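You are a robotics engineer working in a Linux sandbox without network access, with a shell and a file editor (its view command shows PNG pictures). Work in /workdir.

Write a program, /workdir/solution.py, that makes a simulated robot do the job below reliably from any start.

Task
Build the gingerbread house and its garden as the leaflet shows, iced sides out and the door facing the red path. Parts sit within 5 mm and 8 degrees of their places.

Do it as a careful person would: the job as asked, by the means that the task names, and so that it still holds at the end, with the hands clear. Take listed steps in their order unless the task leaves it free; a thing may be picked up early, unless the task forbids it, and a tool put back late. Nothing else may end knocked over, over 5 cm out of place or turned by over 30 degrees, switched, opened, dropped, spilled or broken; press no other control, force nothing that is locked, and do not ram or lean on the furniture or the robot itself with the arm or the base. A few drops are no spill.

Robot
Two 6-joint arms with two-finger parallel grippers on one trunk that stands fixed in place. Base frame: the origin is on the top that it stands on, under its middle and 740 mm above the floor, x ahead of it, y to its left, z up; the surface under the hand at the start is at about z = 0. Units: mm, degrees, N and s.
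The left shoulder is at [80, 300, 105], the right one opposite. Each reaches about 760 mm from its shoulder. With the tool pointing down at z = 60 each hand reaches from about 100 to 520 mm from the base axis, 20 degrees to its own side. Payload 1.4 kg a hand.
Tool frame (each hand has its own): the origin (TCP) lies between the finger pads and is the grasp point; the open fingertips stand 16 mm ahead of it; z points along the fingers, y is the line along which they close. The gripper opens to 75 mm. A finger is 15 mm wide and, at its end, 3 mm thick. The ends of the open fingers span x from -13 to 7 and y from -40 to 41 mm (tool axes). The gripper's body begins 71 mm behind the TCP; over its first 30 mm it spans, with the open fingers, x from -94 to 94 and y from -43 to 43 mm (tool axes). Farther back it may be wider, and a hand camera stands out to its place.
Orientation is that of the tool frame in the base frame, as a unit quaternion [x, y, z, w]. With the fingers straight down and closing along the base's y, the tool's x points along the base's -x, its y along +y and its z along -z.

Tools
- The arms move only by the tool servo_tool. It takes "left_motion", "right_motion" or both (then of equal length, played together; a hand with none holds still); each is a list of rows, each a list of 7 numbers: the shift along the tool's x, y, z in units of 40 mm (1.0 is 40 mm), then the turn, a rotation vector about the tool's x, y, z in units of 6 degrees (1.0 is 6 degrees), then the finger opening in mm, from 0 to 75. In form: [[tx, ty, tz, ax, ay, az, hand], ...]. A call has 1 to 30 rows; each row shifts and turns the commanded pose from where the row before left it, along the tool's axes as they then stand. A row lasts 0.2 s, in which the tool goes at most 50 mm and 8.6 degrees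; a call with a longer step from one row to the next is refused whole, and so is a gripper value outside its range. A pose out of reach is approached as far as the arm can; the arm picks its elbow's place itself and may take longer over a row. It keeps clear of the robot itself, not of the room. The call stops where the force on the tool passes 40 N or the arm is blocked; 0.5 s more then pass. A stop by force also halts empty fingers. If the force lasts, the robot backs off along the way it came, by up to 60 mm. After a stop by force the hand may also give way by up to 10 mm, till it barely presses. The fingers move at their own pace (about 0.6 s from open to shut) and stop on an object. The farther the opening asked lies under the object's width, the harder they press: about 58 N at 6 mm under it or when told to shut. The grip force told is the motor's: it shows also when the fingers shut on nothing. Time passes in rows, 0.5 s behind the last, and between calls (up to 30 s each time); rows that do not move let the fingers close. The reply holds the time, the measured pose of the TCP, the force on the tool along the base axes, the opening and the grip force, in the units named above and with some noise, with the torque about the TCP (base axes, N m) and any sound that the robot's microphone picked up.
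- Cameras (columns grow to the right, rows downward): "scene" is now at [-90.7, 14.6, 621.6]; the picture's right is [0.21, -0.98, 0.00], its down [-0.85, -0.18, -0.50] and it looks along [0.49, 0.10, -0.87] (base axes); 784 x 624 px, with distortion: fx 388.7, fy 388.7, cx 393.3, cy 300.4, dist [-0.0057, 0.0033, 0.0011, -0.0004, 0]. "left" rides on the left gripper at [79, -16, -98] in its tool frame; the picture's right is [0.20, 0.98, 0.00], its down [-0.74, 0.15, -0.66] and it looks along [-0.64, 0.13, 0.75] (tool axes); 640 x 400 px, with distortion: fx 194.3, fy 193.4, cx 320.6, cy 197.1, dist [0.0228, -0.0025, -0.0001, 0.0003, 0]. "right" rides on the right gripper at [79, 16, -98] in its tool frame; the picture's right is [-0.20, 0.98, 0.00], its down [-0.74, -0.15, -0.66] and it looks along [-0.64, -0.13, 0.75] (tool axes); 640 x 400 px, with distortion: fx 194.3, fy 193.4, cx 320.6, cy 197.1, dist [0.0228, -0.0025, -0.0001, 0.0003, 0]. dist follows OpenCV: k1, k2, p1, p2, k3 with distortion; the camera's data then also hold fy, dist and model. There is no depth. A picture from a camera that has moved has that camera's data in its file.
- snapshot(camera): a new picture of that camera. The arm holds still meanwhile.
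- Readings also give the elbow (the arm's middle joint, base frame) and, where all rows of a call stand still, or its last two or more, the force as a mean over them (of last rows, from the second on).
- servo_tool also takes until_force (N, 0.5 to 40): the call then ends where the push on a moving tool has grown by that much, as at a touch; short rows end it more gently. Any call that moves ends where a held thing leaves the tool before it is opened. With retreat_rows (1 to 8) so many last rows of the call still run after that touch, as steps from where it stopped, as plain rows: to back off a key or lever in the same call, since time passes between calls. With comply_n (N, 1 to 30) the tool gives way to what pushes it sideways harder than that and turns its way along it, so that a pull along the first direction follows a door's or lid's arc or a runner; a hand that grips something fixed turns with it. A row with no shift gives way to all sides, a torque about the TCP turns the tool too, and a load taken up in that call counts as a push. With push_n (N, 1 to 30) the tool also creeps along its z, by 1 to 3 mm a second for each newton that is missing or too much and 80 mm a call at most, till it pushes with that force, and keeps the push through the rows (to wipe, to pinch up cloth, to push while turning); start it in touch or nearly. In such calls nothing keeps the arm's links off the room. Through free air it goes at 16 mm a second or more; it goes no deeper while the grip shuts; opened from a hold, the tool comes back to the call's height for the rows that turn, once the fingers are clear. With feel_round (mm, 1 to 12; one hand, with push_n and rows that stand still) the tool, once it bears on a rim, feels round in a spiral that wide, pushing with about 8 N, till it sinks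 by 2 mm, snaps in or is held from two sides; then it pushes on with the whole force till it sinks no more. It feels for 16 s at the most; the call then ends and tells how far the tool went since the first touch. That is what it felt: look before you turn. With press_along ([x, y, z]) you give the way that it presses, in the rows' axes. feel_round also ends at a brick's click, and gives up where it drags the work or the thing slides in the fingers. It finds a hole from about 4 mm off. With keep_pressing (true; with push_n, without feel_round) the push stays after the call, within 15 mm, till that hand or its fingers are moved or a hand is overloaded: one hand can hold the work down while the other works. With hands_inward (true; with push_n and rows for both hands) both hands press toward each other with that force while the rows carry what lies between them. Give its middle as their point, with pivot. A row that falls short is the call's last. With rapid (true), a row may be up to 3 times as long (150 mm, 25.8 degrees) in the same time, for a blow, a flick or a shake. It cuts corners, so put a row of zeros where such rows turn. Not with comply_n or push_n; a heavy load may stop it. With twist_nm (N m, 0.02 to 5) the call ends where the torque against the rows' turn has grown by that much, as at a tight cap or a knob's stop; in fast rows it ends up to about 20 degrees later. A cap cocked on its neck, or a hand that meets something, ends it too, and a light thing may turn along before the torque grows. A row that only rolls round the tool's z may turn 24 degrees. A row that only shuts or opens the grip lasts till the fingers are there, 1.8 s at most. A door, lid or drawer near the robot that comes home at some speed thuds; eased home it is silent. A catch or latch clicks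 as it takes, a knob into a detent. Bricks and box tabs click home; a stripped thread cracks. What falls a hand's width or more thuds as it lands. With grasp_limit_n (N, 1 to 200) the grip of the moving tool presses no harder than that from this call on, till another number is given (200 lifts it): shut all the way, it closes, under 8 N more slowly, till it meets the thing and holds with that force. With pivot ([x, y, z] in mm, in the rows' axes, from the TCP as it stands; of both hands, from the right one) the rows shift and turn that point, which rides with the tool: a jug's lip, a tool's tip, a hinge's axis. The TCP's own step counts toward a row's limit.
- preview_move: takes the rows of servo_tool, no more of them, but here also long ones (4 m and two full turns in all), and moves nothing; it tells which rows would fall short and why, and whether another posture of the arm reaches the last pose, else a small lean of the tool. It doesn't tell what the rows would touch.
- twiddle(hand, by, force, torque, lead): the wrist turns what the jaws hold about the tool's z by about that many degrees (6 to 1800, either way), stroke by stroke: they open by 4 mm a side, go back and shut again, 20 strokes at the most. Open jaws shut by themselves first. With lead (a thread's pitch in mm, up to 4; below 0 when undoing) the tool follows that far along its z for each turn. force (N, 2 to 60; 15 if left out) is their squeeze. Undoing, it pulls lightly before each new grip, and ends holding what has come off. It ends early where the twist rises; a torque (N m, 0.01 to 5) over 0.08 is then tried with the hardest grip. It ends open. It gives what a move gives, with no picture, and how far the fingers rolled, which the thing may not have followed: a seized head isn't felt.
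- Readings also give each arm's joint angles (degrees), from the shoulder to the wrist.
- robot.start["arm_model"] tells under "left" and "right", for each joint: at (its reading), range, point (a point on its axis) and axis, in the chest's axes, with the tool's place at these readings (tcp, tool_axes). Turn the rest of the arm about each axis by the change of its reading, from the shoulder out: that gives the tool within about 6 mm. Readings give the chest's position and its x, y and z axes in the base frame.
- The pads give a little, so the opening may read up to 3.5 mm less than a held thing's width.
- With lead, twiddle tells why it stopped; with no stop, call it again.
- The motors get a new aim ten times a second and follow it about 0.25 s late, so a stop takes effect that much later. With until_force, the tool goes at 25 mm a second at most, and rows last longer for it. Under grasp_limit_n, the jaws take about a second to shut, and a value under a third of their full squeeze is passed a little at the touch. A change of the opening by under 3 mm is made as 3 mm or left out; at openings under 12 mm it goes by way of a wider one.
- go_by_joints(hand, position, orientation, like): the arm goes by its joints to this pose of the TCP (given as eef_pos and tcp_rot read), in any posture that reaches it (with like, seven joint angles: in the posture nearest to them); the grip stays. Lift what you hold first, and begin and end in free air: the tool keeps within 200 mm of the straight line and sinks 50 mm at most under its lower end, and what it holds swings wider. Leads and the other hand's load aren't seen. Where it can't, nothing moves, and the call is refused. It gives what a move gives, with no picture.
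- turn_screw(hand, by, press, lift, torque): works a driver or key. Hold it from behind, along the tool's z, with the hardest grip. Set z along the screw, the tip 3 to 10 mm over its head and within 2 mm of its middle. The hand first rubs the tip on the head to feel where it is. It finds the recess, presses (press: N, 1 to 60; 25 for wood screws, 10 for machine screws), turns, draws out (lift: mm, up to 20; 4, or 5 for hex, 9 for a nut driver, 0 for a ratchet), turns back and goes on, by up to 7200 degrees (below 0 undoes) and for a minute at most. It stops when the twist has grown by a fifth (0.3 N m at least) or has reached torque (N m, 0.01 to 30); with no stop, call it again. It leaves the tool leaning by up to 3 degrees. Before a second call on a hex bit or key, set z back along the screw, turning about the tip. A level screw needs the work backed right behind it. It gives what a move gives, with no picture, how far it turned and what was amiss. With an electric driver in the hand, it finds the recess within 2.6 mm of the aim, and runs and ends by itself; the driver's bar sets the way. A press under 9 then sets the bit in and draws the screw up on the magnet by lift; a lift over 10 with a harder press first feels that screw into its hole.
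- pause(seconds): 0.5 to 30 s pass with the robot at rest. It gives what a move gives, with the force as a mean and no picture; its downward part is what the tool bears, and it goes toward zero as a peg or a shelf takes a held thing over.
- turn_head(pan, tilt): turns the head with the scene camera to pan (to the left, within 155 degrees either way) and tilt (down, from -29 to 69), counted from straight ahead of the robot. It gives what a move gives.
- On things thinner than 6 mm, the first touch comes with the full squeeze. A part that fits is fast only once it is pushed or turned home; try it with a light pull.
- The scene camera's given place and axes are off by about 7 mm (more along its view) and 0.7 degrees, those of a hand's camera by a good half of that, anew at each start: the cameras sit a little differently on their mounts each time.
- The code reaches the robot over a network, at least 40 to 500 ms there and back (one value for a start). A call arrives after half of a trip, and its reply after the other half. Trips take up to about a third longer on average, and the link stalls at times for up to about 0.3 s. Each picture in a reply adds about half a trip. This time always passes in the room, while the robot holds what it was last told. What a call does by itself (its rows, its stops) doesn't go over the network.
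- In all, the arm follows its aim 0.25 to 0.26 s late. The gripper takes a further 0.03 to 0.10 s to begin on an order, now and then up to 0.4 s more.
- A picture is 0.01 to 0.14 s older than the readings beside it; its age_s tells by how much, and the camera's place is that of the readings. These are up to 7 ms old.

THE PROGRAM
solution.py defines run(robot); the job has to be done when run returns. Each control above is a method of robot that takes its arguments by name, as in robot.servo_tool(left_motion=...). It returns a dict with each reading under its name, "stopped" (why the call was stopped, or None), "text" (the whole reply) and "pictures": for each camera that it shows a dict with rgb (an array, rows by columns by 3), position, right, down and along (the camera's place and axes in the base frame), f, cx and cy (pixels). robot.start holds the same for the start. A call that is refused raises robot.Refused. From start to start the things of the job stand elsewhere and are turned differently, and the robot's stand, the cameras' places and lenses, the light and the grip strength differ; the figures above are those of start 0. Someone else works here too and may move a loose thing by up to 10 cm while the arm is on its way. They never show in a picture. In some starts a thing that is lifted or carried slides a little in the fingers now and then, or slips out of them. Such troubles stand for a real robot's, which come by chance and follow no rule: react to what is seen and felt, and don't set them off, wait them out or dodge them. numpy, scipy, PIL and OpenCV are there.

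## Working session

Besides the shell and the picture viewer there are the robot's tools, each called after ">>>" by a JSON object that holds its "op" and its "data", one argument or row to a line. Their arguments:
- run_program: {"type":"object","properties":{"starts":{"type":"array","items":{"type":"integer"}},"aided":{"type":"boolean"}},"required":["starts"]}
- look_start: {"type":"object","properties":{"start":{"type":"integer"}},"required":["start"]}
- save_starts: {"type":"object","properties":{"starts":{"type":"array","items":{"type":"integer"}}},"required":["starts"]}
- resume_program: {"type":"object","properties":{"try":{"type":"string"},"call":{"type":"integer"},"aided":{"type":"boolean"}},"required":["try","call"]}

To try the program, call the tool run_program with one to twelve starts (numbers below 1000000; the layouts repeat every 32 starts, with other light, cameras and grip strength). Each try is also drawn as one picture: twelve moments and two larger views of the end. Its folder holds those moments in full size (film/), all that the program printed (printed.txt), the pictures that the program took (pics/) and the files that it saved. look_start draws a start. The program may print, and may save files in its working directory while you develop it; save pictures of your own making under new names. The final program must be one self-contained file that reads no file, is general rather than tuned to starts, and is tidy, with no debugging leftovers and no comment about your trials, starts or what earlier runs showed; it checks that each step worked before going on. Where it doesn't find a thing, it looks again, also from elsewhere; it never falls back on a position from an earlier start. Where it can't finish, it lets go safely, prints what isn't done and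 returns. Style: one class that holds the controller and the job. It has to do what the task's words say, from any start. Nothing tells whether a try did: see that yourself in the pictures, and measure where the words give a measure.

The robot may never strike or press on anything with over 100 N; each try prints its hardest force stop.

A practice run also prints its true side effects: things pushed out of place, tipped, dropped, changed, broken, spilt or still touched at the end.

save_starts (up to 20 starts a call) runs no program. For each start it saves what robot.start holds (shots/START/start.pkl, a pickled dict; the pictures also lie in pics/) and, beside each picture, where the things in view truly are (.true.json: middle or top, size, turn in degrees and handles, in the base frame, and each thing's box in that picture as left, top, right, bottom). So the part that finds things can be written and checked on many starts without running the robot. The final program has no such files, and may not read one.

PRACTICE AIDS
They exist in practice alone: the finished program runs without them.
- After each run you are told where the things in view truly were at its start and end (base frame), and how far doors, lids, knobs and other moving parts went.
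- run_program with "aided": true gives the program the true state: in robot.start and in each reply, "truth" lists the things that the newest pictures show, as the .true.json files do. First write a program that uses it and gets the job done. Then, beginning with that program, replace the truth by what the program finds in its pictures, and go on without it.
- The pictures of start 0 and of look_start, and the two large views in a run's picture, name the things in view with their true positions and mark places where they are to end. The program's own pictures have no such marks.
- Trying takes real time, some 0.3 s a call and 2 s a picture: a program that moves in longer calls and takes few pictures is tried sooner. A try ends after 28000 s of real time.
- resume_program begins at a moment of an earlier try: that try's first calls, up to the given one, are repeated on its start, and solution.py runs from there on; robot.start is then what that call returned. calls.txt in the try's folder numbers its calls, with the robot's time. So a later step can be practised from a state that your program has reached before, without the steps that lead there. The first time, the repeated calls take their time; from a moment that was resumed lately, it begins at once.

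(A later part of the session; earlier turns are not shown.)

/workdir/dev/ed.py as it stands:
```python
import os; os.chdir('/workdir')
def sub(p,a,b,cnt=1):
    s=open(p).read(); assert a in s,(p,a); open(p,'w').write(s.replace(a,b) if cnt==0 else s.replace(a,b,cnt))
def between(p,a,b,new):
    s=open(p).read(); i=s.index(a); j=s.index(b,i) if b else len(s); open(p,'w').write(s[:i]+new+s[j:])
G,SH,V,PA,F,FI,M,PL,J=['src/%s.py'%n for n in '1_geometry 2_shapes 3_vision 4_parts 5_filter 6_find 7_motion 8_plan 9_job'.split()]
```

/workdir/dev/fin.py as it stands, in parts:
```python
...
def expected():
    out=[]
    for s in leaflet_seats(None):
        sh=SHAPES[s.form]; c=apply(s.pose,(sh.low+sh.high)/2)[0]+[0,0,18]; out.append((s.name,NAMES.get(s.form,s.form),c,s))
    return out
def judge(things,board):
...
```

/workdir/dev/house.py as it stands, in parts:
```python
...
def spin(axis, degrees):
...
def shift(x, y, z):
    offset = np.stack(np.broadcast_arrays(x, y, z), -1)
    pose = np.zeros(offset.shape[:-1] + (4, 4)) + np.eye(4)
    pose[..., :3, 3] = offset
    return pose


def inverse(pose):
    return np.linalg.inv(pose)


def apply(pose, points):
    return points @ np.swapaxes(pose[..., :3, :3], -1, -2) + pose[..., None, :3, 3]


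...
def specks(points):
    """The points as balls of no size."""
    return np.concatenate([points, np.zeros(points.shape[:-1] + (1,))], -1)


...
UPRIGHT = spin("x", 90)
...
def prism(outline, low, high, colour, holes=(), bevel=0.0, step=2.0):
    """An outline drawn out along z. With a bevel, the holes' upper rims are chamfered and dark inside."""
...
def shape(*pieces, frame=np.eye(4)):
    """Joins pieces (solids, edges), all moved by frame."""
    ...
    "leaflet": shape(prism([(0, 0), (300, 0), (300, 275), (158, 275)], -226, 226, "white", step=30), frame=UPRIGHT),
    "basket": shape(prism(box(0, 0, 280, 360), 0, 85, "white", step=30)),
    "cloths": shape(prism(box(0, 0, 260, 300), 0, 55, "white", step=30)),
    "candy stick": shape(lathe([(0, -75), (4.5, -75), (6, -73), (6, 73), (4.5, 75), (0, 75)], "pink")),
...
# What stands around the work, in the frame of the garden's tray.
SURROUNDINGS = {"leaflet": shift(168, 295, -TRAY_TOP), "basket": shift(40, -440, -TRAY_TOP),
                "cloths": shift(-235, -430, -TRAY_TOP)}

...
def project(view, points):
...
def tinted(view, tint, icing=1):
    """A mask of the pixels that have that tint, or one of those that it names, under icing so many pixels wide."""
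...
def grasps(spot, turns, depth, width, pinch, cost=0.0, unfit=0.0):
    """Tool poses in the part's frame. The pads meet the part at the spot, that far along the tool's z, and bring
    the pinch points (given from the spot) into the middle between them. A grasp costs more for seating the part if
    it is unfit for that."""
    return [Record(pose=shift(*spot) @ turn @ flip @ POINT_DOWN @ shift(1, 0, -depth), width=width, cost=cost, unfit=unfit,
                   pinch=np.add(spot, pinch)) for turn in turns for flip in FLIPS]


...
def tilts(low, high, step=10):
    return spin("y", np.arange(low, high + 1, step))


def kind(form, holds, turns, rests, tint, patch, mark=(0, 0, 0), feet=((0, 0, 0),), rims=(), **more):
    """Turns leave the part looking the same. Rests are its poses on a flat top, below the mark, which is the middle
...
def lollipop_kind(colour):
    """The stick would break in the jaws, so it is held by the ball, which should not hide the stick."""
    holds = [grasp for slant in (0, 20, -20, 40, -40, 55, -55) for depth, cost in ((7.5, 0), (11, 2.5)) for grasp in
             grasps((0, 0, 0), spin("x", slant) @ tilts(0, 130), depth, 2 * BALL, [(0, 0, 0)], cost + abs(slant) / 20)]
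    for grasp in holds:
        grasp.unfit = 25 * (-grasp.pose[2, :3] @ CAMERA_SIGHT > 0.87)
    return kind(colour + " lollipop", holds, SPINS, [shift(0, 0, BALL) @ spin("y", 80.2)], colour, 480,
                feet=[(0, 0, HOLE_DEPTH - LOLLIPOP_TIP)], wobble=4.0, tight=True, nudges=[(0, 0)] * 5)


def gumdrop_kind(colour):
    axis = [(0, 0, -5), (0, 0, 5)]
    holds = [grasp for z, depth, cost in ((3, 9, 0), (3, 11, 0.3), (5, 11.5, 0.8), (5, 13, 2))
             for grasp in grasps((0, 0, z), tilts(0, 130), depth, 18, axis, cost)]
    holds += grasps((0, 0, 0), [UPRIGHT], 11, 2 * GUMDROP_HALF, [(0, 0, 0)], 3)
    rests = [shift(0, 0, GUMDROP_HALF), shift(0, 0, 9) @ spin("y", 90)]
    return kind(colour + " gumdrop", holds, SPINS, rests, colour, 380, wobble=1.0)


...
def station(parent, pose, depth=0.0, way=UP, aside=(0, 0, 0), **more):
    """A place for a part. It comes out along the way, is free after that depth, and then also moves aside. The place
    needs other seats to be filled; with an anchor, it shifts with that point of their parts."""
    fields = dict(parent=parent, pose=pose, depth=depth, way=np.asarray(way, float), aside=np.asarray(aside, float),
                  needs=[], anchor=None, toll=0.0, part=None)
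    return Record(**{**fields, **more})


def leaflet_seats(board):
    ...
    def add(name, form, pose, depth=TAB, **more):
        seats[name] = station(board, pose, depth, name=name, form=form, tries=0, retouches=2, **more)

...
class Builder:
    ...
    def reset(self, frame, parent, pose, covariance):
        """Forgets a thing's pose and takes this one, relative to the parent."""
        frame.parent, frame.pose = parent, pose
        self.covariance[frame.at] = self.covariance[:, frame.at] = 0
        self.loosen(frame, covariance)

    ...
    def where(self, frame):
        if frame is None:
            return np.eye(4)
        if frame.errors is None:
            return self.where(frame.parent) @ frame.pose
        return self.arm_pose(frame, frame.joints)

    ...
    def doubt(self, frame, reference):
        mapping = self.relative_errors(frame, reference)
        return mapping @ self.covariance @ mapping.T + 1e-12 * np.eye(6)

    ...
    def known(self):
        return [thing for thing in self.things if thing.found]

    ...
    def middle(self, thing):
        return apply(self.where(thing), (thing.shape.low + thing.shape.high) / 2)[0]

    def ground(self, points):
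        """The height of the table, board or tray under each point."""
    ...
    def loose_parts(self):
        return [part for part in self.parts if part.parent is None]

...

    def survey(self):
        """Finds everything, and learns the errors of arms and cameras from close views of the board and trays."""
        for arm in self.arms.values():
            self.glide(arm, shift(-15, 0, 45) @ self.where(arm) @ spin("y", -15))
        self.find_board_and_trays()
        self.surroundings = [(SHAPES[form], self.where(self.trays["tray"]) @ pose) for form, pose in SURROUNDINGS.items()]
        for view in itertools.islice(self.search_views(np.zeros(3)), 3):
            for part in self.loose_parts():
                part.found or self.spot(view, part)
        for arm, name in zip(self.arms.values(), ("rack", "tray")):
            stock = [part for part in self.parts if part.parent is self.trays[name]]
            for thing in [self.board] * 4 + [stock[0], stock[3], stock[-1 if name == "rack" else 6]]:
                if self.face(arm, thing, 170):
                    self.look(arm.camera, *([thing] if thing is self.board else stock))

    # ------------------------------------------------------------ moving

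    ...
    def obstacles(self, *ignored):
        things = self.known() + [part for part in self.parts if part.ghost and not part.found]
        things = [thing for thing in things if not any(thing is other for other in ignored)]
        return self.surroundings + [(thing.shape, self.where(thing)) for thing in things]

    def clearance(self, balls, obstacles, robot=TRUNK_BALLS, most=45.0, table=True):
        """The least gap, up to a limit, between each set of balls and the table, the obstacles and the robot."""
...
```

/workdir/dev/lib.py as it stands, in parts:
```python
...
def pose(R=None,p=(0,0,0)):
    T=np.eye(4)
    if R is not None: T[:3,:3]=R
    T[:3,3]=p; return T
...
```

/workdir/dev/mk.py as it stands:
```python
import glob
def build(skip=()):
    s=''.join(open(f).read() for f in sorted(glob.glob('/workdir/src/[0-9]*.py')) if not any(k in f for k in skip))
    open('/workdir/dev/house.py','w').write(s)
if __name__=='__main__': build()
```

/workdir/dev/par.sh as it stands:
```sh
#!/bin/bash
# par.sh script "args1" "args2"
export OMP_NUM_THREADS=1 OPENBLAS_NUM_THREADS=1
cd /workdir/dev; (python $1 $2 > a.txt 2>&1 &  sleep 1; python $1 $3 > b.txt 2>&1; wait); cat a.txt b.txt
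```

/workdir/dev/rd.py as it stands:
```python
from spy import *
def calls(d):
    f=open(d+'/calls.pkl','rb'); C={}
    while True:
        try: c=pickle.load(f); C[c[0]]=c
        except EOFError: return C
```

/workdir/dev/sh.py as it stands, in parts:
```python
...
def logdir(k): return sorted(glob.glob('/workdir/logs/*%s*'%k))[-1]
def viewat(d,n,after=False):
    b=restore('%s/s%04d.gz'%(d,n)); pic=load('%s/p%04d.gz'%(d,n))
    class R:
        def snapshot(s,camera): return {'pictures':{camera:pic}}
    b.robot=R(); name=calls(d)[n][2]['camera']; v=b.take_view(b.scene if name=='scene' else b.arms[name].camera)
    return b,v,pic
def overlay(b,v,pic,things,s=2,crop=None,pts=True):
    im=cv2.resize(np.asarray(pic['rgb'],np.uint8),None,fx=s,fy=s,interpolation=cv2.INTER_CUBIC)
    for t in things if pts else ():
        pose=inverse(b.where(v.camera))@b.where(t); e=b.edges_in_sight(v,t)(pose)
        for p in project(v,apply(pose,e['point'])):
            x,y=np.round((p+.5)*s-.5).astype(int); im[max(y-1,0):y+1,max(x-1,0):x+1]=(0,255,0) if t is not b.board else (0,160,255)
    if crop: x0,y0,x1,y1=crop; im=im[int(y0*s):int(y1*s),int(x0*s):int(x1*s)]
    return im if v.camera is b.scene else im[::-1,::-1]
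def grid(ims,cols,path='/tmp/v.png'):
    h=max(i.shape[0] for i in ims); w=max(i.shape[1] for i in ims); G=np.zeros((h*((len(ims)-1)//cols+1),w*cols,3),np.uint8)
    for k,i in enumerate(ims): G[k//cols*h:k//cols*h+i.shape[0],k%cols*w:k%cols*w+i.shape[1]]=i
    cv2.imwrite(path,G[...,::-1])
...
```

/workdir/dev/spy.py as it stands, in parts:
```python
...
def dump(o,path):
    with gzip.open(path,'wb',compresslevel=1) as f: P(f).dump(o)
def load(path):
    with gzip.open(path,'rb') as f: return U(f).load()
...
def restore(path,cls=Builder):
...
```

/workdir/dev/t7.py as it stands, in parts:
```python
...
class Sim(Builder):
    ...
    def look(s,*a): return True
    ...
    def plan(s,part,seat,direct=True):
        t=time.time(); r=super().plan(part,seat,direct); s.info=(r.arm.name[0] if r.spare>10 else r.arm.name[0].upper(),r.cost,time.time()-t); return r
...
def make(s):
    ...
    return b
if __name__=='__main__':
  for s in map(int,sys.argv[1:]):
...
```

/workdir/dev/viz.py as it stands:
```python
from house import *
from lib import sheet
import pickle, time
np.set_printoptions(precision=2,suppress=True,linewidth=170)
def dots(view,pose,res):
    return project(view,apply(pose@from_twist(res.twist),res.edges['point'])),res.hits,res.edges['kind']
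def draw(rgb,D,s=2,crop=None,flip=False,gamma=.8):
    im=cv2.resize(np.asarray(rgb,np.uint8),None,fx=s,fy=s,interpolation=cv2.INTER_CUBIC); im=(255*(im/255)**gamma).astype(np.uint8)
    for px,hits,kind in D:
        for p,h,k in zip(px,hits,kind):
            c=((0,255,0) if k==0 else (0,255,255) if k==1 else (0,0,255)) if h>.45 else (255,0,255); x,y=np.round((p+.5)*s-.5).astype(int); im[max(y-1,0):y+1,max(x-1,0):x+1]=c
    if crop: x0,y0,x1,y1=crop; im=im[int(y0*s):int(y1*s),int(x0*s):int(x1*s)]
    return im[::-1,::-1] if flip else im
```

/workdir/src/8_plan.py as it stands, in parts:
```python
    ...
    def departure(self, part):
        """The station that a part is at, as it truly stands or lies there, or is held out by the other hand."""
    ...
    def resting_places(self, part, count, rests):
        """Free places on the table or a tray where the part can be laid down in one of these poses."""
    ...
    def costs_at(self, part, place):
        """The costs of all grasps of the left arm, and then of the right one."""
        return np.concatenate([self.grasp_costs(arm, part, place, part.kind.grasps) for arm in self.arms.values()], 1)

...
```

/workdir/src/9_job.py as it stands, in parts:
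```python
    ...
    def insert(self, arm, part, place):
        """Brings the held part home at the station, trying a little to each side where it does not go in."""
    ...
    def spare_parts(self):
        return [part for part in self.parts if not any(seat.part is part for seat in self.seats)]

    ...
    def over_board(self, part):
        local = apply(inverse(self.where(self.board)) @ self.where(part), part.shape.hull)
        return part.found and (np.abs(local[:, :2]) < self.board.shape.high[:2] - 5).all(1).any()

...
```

```bash
cd /workdir; cat > /tmp/e.py <<'EOF'
import sys; sys.path.insert(0,'/workdir/dev')
from ed import *
sub(SH,"""    "basket": shape(prism(box(0, 0, 280, 360), 0, 85, "white", step=30)),
    "cloths": shape(prism(box(0, 0, 260, 300), 0, 55, "white", step=30)),""",
"""    "basket": shape(*(prism(box(0, 0, x, y, 20), low, high, "white", step=30)
                      for x, y, low, high in ((274, 238, 0, 25), (286, 250, 25, 62), (200, 170, 62, 100)))),
    "cloths": shape(prism(box(0, 0, 240, 230), 0, 55, "white", step=30)),""")
sub(SH,"""shift(40, -440, -TRAY_TOP),
                "cloths": shift(-235, -430, -TRAY_TOP)}""","""shift(40, -398, -TRAY_TOP),
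                "cloths": shift(-255, -415, -TRAY_TOP)}""")
sub(FI,"""        self.surroundings = [(SHAPES[form], self.where(self.trays["tray"]) @ pose) for form, pose in SURROUNDINGS.items()]
        for view in""","""        self.place_surroundings()
        for view in""")
sub(FI,"""    def survey(self):""","""    def place_surroundings(self):
        self.surroundings = [(SHAPES[form], self.where(self.trays["tray"]) @ pose) for form, pose in SURROUNDINGS.items()]

    def survey(self):""")
sub(FI,"""                    self.look(arm.camera, *([thing] if thing is self.board else stock))
""","""                    self.look(arm.camera, *([thing] if thing is self.board else stock))
        self.place_surroundings()
""")
sub(PA,"""        grasp.unfit = 25 * (-grasp.pose[2, :3] @ CAMERA_SIGHT > 0.87)
""","""        up = grasp.pose[2, :3]
        grasp.unfit = 25 * (-up @ CAMERA_SIGHT > 0.87) + 5 * (up[2] > -0.55) + 8 * abs(up[1])
""")
sub(PA,'''"""The stick would break in the jaws, so it is held by the ball, which should not hide the stick."""''',
'''"""The stick would break in the jaws, so it is held by the ball. That should not hide the stick, and the hand
    needs room over the board to make up for a wobble."""''')
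sub(PA,"retouches=2","retouches=4")
EOF
python /tmp/e.py; cat > dev/mc.py <<'EOF'
# loose things moved by up to 10 cm: is there a grasp?
from t7 import *
import collections
rng=np.random.default_rng(int(os.environ.get('SEED',0))); N=int(os.environ.get('N',12)); bad=[]; count=collections.Counter(); fails=collections.Counter()
def built(s):
    b=make(s)
    for seat in b.seats[:4]:
        p=[p for p in b.spare_parts() if p.name==seat.form][0]; p.station.part=None; b.reset(p,b.board,seat.pose,IN_SLOT); seat.part=p; p.station=seat
    for a in b.arms.values(): a.command=a.joints=PARK*[a.side,1,1,1,1,1]
    for p in b.loose_parts():
        if b.over_board(p): b.reset(p,None,b.resting_places(p,1,p.kind.rests)[0].pose,ON_TABLE)
    return b
def cheapest(b,p):
    best=np.inf
    for p.spare in (ROOMY,SNUG):
        best=min(best,b.costs_at(p,b.departure(p)).min())
        if best<20: break
    return best
if __name__=='__main__':
  for s in map(int,sys.argv[1:]):
    b=built(s); TR=inverse(b.where(b.trays['tray']))
    for p in b.parts[-8:]:
        W0=b.where(p); keep=(p.parent,p.pose,p.station); H=apply(W0,p.shape.hull); g0=b.ground(H).max()
        if b.ground(H).min()!=g0:
            g0=b.ground(b.middle(p)[None])[0]; W0=shift(*W0[:2,3],g0)@spin('z',rng.uniform(0,360))@p.kind.rests[0]
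        for _ in range(N if p.parent is None else N//3):
            for _ in range(50):
                a=rng.uniform(0,7); r=rng.uniform(50,100); W=shift(*(W0[:3,3]+[r*np.cos(a),r*np.sin(a),0]))@spin('z',rng.uniform(-30,30))@shift(*-W0[:3,3])@W0
                H=apply(W,p.shape.hull); G=b.ground(H)
                if G.max()==g0==b.ground(W[None,:3,3])[0] and b.clearance(specks(H)[None],b.obstacles(p,*b.tops),table=False)[0]>1 and W[0,3]>20: break
            else: continue
            b.reset(p,None,W,ON_TABLE); p.station=None; c=cheapest(b,p); k=p.name.split()[-1]; count[k]+=1
            if not np.isfinite(c): fails[k]+=1; bad.append((s,b.parts.index(p),W)); print('%d %s base%s tray%s ax%s'%(s,p.name[:7],W[:3,3].round().astype(int).tolist(),(TR@W)[:2,3].round().astype(int).tolist(),W[:3,2].round(1).tolist()),flush=True) if os.environ.get('V') else 0
        b.reset(p,keep[0],keep[1],ON_TABLE); p.station=keep[2]
  print({k:'%d/%d'%(fails[k],count[k]) for k in count}); pickle.dump(bad,open('/tmp/bad_%s.pkl'%sys.argv[1],'wb'))
EOF
cd dev; time ./par.sh mc.py "0 1 2 3 4 5 6 7" "8 9 10 11 12 13 14 15"
```

```text
{'gumdrop': '0/160', 'stick': '1/32', 'roof': '0/185', 'lollipop': '5/192'}
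{'gumdrop': '3/160', 'stick': '1/32', 'roof': '0/185', 'lollipop': '11/192'}
real	1m16.721s
user	2m14.866s
sys	0m2.811s
```

```bash
cd /workdir/dev; cat > mcv.py <<'EOF'
from mc import *
import glob
for f in sorted(glob.glob('/tmp/bad_*.pkl')):
    for s,i,W in pickle.load(open(f,'rb')):
        b=built(s); p=b.parts[i]; b.reset(p,None,W,ON_TABLE); p.station=None; TR=inverse(b.where(b.trays['tray']))
        c=cheapest(b,p); pt=specks(apply(W,p.kind.mark))[None]
        names=list(SURROUNDINGS)+[t.name for t in b.known() if t is not p]; g=[b.clearance(pt,[o],TRUNK_BALLS[:1]+9999,most=99,table=False)[0] for o in b.obstacles(p)]
        ok=[(n,round(x)) for x,n in sorted(zip(g,names)) if x<45]
        sur,th=b.surroundings,b.things; b.surroundings,b.things=[],[p]+(b.tops if W[2,3]>20 else []); free=cheapest(b,p); b.surroundings,b.things=sur,th
        print(s,p.name[:9],W[:3,3].round().astype(int).tolist(),'tray',(TR@W)[:2,3].round().astype(int).tolist(),'ax',W[:3,2].round(1).tolist(),ok,'cost %.0f alone %.0f'%(c,free))
EOF
python mcv.py | sed 's/, /,/g' | tr -d "'"
```

```text
3 candy sti [280,-97,26] tray [-59,39] ax [-0.0,-1.0,0.0] [(tray,10),(purple gumdrop,11)] cost inf alone 2
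5 red lolli [74,12,12] tray [-261,553] ax [-0.8,-0.6,0.2] [] cost inf alone 11
5 red lolli [72,18,12] tray [-263,559] ax [-0.8,-0.6,0.2] [] cost inf alone 19
7 orange lo [425,-271,12] tray [78,-142] ax [1.0,-0.2,-0.2] [(tray,13),(upper tree,43)] cost inf alone 4
7 orange lo [481,-387,12] tray [134,-257] ax [1.0,-0.2,-0.2] [(basket,20)] cost inf alone 5
7 orange lo [494,-393,12] tray [147,-263] ax [1.0,0.1,-0.2] [(basket,16)] cost inf alone 6
8 red lolli [354,-402,12] tray [14,-263] ax [0.9,-0.4,-0.2] [(basket,16)] cost inf alone 4
11 orange lo [655,-79,12] tray [325,51] ax [-1.0,0.1,0.2] [(leaflet,18)] cost inf alone 12
11 orange lo [708,-86,12] tray [379,44] ax [-1.0,0.2,0.2] [(leaflet,25)] cost inf alone inf
11 yellow gu [126,288,14] tray [-202,420] ax [0.0,0.0,1.0] [] cost inf alone inf
11 yellow gu [114,268,14] tray [-214,399] ax [0.0,0.0,1.0] [] cost inf alone 33
12 candy sti [323,-101,26] tray [-23,23] ax [0.1,-1.0,0.0] [(purple gumdrop,10),(tray,10),(fence,35)] cost inf alone 2
13 red lolli [470,-690,12] tray [123,-260] ax [0.6,-0.8,0.1] [(basket,18)] cost inf alone 7
13 yellow gu [110,261,14] tray [-242,689] ax [0.0,0.0,1.0] [(roof,27)] cost inf alone 38
15 red lolli [128,272,12] tray [-230,709] ax [0.5,0.9,0.2] [] cost inf alone 43
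15 red lolli [121,266,12] tray [-237,703] ax [0.1,1.0,0.2] [] cost inf alone inf
15 red lolli [117,257,12] tray [-241,694] ax [-0.3,0.9,0.2] [] cost inf alone 43
15 orange lo [694,-395,12] tray [349,54] ax [0.8,0.6,-0.0] [(leaflet,15)] cost inf alone 44
15 orange lo [689,-405,12] tray [345,44] ax [1.0,0.2,-0.0] [(leaflet,25)] cost inf alone 43
15 orange lo [699,-444,12] tray [355,5] ax [0.9,0.5,-0.0] [] cost inf alone 45
15 orange lo [731,-448,12] tray [388,1] ax [0.5,0.9,-0.0] [] cost inf alone inf
```

```bash
cd /workdir/dev; cat > /tmp/q.py <<'EOF'
import sys; sys.path.insert(0,'/workdir/dev')
from sh import *
d=logdir('10348')
for n in (596,600,604):
    b=restore('%s/m%04d.gz'%(d,n)); b.place_surroundings(); part=b.parts[-1]; part.setbacks=0; t=time.time()
    try: p=b.plan(part,b.seats[8]); print(p.arm.name,p.cost,p.spare,tw(p.grasp.pose),[getattr(o,'name','T') for o,_ in p.options][:3],time.time()-t)
    except Trouble as e: print(e)
# false "gone"
ims=[]
for k,n,name in (('10356',398,'green gumdrop'),('10372',132,'purple gumdrop'),('10372',456,'green gumdrop')):
    b,v,pic=viewat(logdir(k),n); part=[p for p in b.parts if p.name==name][0]; c=project(v,apply(inverse(b.where(v.camera)),b.middle(part)[None]))[0]; x,y=c.astype(int)
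    crop=(x-40,y-30,x+40,y+30); ims.append(overlay(b,v,pic,[part],5,crop)); m=tinted(v,part.kind.tint); r=b.fit(v,part,ASTRAY/9)
    print(m[y-8:y+8,x-8:x+8].sum(),r.quality,len(r.edges),v.image[y,x],v.camera.white,-np.diff(np.log(v.image[y,x]/v.camera.white+.05)),np.sqrt(np.diag(b.doubt(part,v.camera)))[:3])
grid(ims,3)
EOF
python /tmp/q.py
```

```text
no way to take the yellow gumdrop to its place
no way to take the yellow gumdrop to its placeTraceback (most recent call last):
  File "/tmp/q.py", line 5, in <module>
    b=restore('%s/m%04d.gz'%(d,n)); b.place_surroundings(); part=b.parts[-1]; part.setbacks=0; t=time.time()
  File "/workdir/dev/spy.py", line 21, in restore
    b=cls.__new__(cls); vars(b).update(load(path))
                                       ~~~~^^^^^^
  File "/workdir/dev/spy.py", line 18, in load
    with gzip.open(path,'rb') as f: return U(f).load()
         ~~~~~~~~~^^^^^^^^^^^
    binary_file = GzipFile(filename, gz_mode, compresslevel)
    fileobj = self.myfileobj = builtins.open(filename, mode or 'rb')
                               ~~~~~~~~~~~~~^^^^^^^^^^^^^^^^^^^^^^^^
FileNotFoundError: [Errno 2] No such file or directory: '/workdir/logs/31143108_10348/m0604.gz'
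```

View /tmp/v.png

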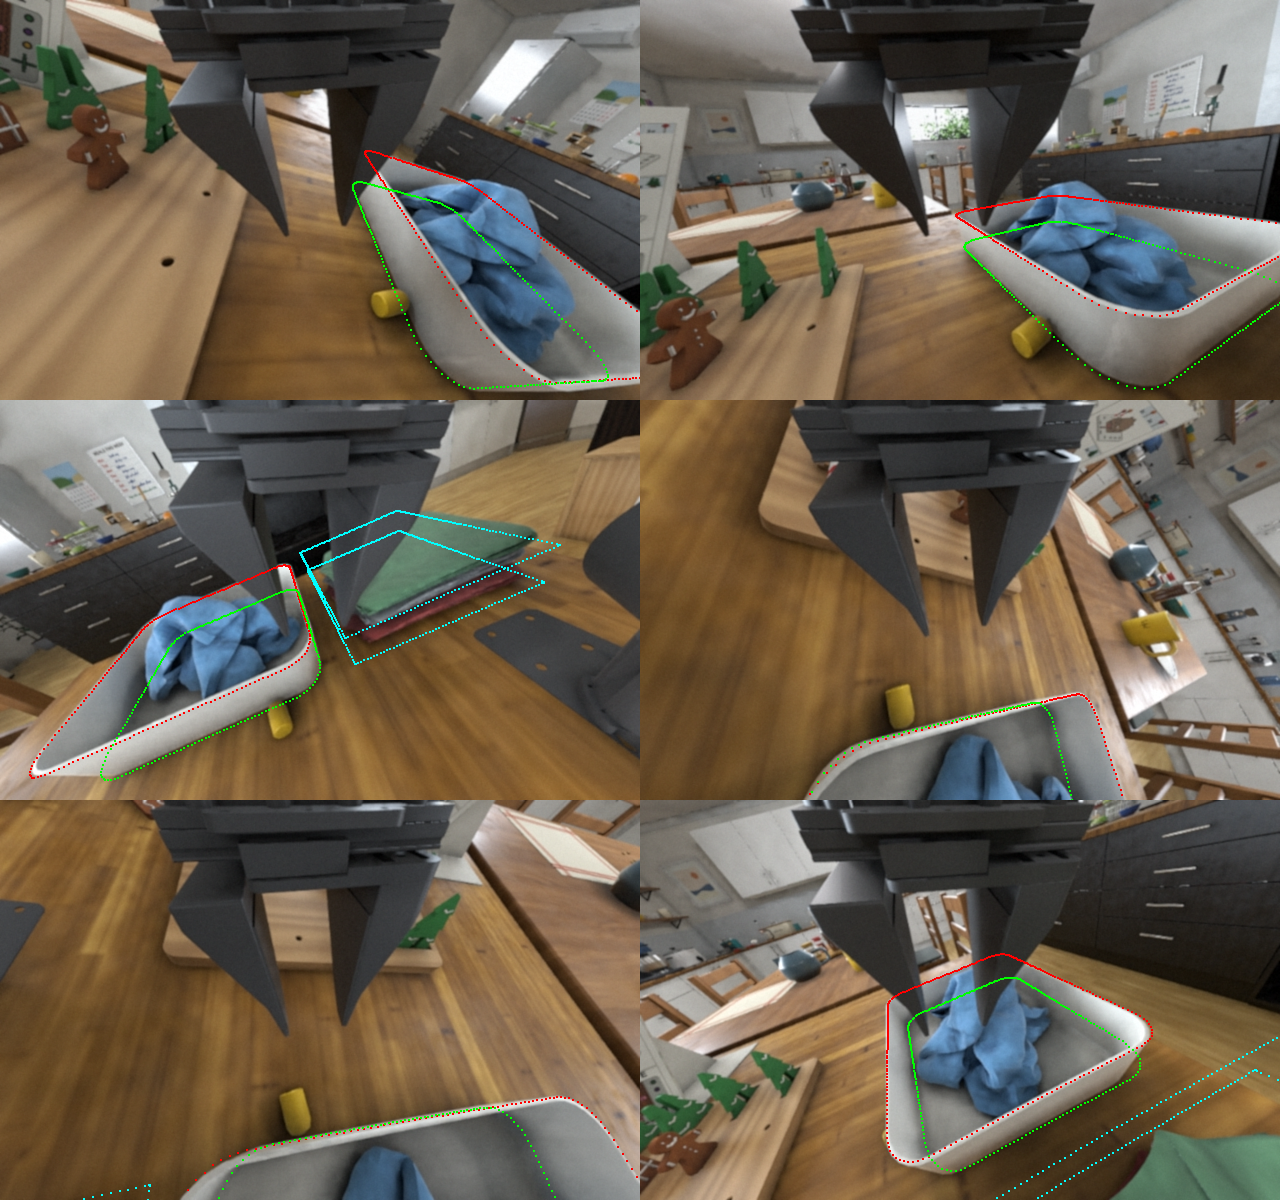

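```bash
cd /workdir; cat > /tmp/e.py <<'EOF'
import sys; sys.path.insert(0,'/workdir/dev')
from ed import *
sub(PA,"""    holds += grasps((0, 0, 0), [UPRIGHT], 11""","""    holds += [grasp for z in (-3, -9) for grasp in grasps((0, 0, z), tilts(70, 130, 20), 11, 18, axis, 5)]
    holds += grasps((0, 0, 0), [UPRIGHT], 11""")
EOF
python /tmp/e.py; cd dev; python mk.py; sed -i 's/(596,600,604)/(596,600)/' /tmp/q.py; python /tmp/q.py
```

```text
right 66.30481485096874 16.0 [ 10.7   0.  -11.8   0.  -70.    0. ] ['T', 'T', 'T'] 16.00715470314026
right 63.597673425817945 8.0 [ 10.7   0.  -11.8   0.  -70.    0. ] ['T', 'T', 'T'] 18.01309871673584
0 0.052191578449293584 25 [171.5 140.3 100.7] [194.2 202.4 202.7] [0.2 0.3] [1.3 0.7 1.8]
0 0.4369994579741833 19 [41.6 38.9 34.8] [220.6 223.3 213.1] [0.1 0.1] [1.8 1.1 1.9]
0 0.3844144609636652 19 [102.4 103.   96.3] [220.6 223.3 213.1] [0. 0.] [1.5 0.6 2. ]
```

View /tmp/v.png

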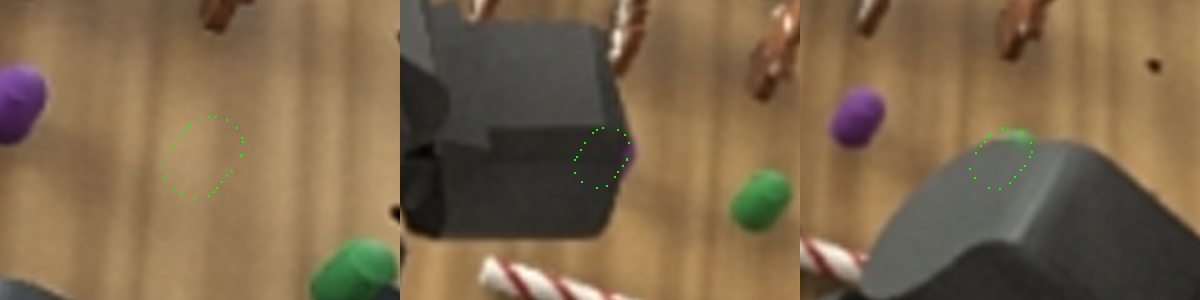

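```bash
cd /workdir/dev; cat > bel.py <<'EOF'
# belief at the end against truth, board frame
from fin import *
want=sys.argv[1].split(',')
for k in sys.argv[2:]:
    d=sorted(glob.glob('/workdir/logs/*%s*'%k))[-1]; C=calls(d); b=restore(d+'/end.gz')
    def tr(c):
        t=c[3].get('truth') or []; return t['things'] if isinstance(t,dict) else t
    things=[t for n in sorted(C) if n>len(C)-40 for t in tr(C[n])]; board=[t for t in things if t['name']=='snow board'][-1]; out=[]
    for r,seat,e in zip(judge(things,board),b.seats,expected()):
        if any(w in seat.name for w in want) and seat.part and r[1] is not None:
            m=apply(inverse(b.where(b.board)),b.middle(seat.part)[None])[0]+[0,0,18]-e[2]; out.append('%s bel%s true%s'%(seat.name[:7],m[:2],r[1][:2]))
    print(k,' | '.join(out))
EOF
K="10389 10336 10381 10364 10356 10320 10372 10312 10328"; python bel.py roof,stick $K | sed -E 's/ +/ /g; s/\[ /[/g'; python bel.py "upper,front gable" $K | sed -E 's/ +/ /g; s/\[ /[/g'; for k in $K; do grep -h "release candy stick" ../logs/*$k/log.txt | sed -E 's/ +/ /g' | cut -d' ' -f7- ; done
```

```text
10389 left ro bel[2.1 2.6] true[2. 2.] | right r bel[-0.1 -0. ] true[-1. -0.1] | candy s bel[3.9 1.3] true[3.5 0.9]
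10336 left ro bel[0.6 2.3] true[-1.1 2.1] | right r bel[-0.2 -0.7] true[-1.1 -0.1] | candy s bel[-0.1 0.8] true[-1.6 0.9]
10381 left ro bel[0.5 1. ] true[1.7 1.9] | right r bel[1.3 -0.6] true[0.2 -0.1] | candy s bel[3.8 0.6] true[2. 1.2]
10364 left ro bel[-1. 1.5] true[-1.6 1.1] | right r bel[-1.4 -1.4] true[-2.6 -1.1] | candy s bel[-0.8 0. ] true[-1.6 0. ]
10356 left ro bel[-1.4 3.2] true[-0.1 0.1] | right r bel[-0.1 -1.5] true[-1.1 -2.1] | candy s bel[-3.2 -0.2] true[-1.6 -0.9]
10320 left ro bel[-0. 2.6] true[0.4 1.7] | right r bel[-0.4 -0.4] true[-0.2 -0.8] | candy s bel[-0.2 0.9] true[1.1 0.7]
10372 left ro bel[-2. 2.3] true[-2.6 2.1] | right r bel[-0.4 0.1] true[-2.6 -0.1] | candy s bel[-1.8 0.7] true[-3.6 1. ]
10312 left ro bel[-0.9 1.3] true[-2.6 2.1] | right r bel[0.4 -1.7] true[-0.6 -0.1] | candy s bel[-3.6 0.5] true[-1.6 1. ]
10328 left ro bel[0.3 2.6] true[-0.6 2.1] | right r bel[-0.2 -0.5] true[-0.5 -0.2] | candy s bel[-1.3 0.9] true[-0.5 1. ]
10389 front g bel[1. -0.] true[-1.1 1.1] | left up bel[0.1 -1.7] true[1.2 -1.7] | right u bel[1.1 2.6] true[-0.1 2.2]
10336 front g bel[1.2 0.2] true[-1.2 0.9] | left up bel[0.5 1.2] true[0.8 1.8] | right u bel[0.1 0.4] true[-0.8 1.6]
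10381 front g bel[0.9 -0.1] true[-1.3 1.1] | left up bel[2.7 1. ] true[1.9 1.6] | right u bel[0.1 2.4] true[-0.2 3.3]
10364 front g bel[-0.3 0.1] true[-3.1 -0. ] | left up bel[1.5 0.2] true[1.6 0.5] | right u bel[1. 1.6] true[-1.4 2.5]
10356 front g bel[0.5 -0.1] true[-2.1 -0.8] | left up bel[-1.9 0.2] true[-0.7 0.4] | right u bel[1.8 -0.8] true[0.8 -0.8]
10320 front g bel[0.1 0.4] true[-1.1 0.8] | left up bel[1.1 -0.5] true[1.4 -0.1] | right u bel[-2. 2.2] true[-2.4 2.7]
10372 front g bel[0.5 -0.1] true[-2.1 1. ] | left up bel[1.1 -1.5] true[0.6 -0.5] | right u bel[-0.3 -0.2] true[-1.4 0.5]
10312 front g bel[0.7 0.5] true[-2.1 1. ] | left up bel[0.4 -0.4] true[-1.4 -0.5] | right u bel[-1. -1.4] true[-0.4 -0.5]
10328 front g bel[0.4 -0.2] true[-1.2 0.8] | left up bel[0.1 0.3] true[-1. 0.1] | right u bel[-0. 1.8] true[-0.2 1.6]
stick err [-3.3 -0.1 3.3 -0. -0.8 -0.6]
stick err [-1.4 0.8 0.2 -0.1 -0.5 0.2]
stick err [-4.1 0.1 1.6 0.1 -1.1 -0.7]
stick err [-3. 0.3 0.8 0. -0.7 -0.4]
stick err [-3.3 -0.9 -0.3 0.1 -0.7 -0.6]
stick err [-4. 0.6 1.8 -0.1 -1.2 -0.1]
stick err [-1.2 -1.3 -1. 0.3 -0.5 -0.2]
stick err [-0.7 -0.8 1.3 0.1 -0.4 0.2]
stick err [-1.2 0.7 1. -0.1 -0.5 -0.1]
```

```bash
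cd /workdir; ls; ls src dev backup; wc src/*.py; cat solution.py; cat dev/ed.py
```

```text
backup
dev
logs
pics
runs
shots
solution.py
src
src_019
src_025
src_ctx9_backup
start0
backup:
house_ctx14.py

dev:
__pycache__
a.txt
a_.py
armba.py
armfit.py
b.txt
ba_board.py
bask.py
bask2.py
bel.py
board_views.pkl
bv_4872.pkl
bv_4886.pkl
bv_4892.pkl
bv_4896.pkl
cal2.py
cal_lolly.py
coll.py
e1.py
ed.py
ev.sh
ext.py
fin.py
fitjaw.py
flat.pkl
flat2.pkl
house.py
layouts.pkl
lg.sh
lib.py
lol.py
lol2.py
mc.py
mcv.py
mk.py
mos.py
o2.py
ortho.py
par.sh
probe_sc.py
pv_4872.pkl
pv_4886.pkl
pv_4892.pkl
pv_4896.pkl
rd.py
resid.pkl
resid.py
roofchk.py
sc.pkl
sc.py
scale.py
scfit.py
sh.py
spy.py
t1.py
t2.py
t3.py
t4.py
t5.py
t6.py
t7.py
t8.py
tri.py
trk.py
viz.py
why.py

src:
1_geometry.py
2_shapes.py
3_vision.py
4_parts.py
5_filter.py
6_find.py
7_motion.py
8_plan.py
9_job.py
   252   1477  10494 src/1_geometry.py
   293   2148  15887 src/2_shapes.py
   239   1689  13055 src/3_vision.py
   165   1526  10135 src/4_parts.py
   306   1684  15639 src/5_filter.py
   309   2112  18338 src/6_find.py
   209   1410  12523 src/7_motion.py
   169   1324  11354 src/8_plan.py
   475   2437  23560 src/9_job.py
  2417  15807 130985 total
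import sys; sys.path.insert(0,'/workdir/dev')
from spy import *
def run(robot):
    Spy.limit=1700; go(robot)
import os; os.chdir('/workdir')
def sub(p,a,b,cnt=1):
    s=open(p).read(); assert a in s,(p,a); open(p,'w').write(s.replace(a,b) if cnt==0 else s.replace(a,b,cnt))
def between(p,a,b,new):
    s=open(p).read(); i=s.index(a); j=s.index(b,i) if b else len(s); open(p,'w').write(s[:i]+new+s[j:])
G,SH,V,PA,F,FI,M,PL,J=['src/%s.py'%n for n in '1_geometry 2_shapes 3_vision 4_parts 5_filter 6_find 7_motion 8_plan 9_job'.split()]
```

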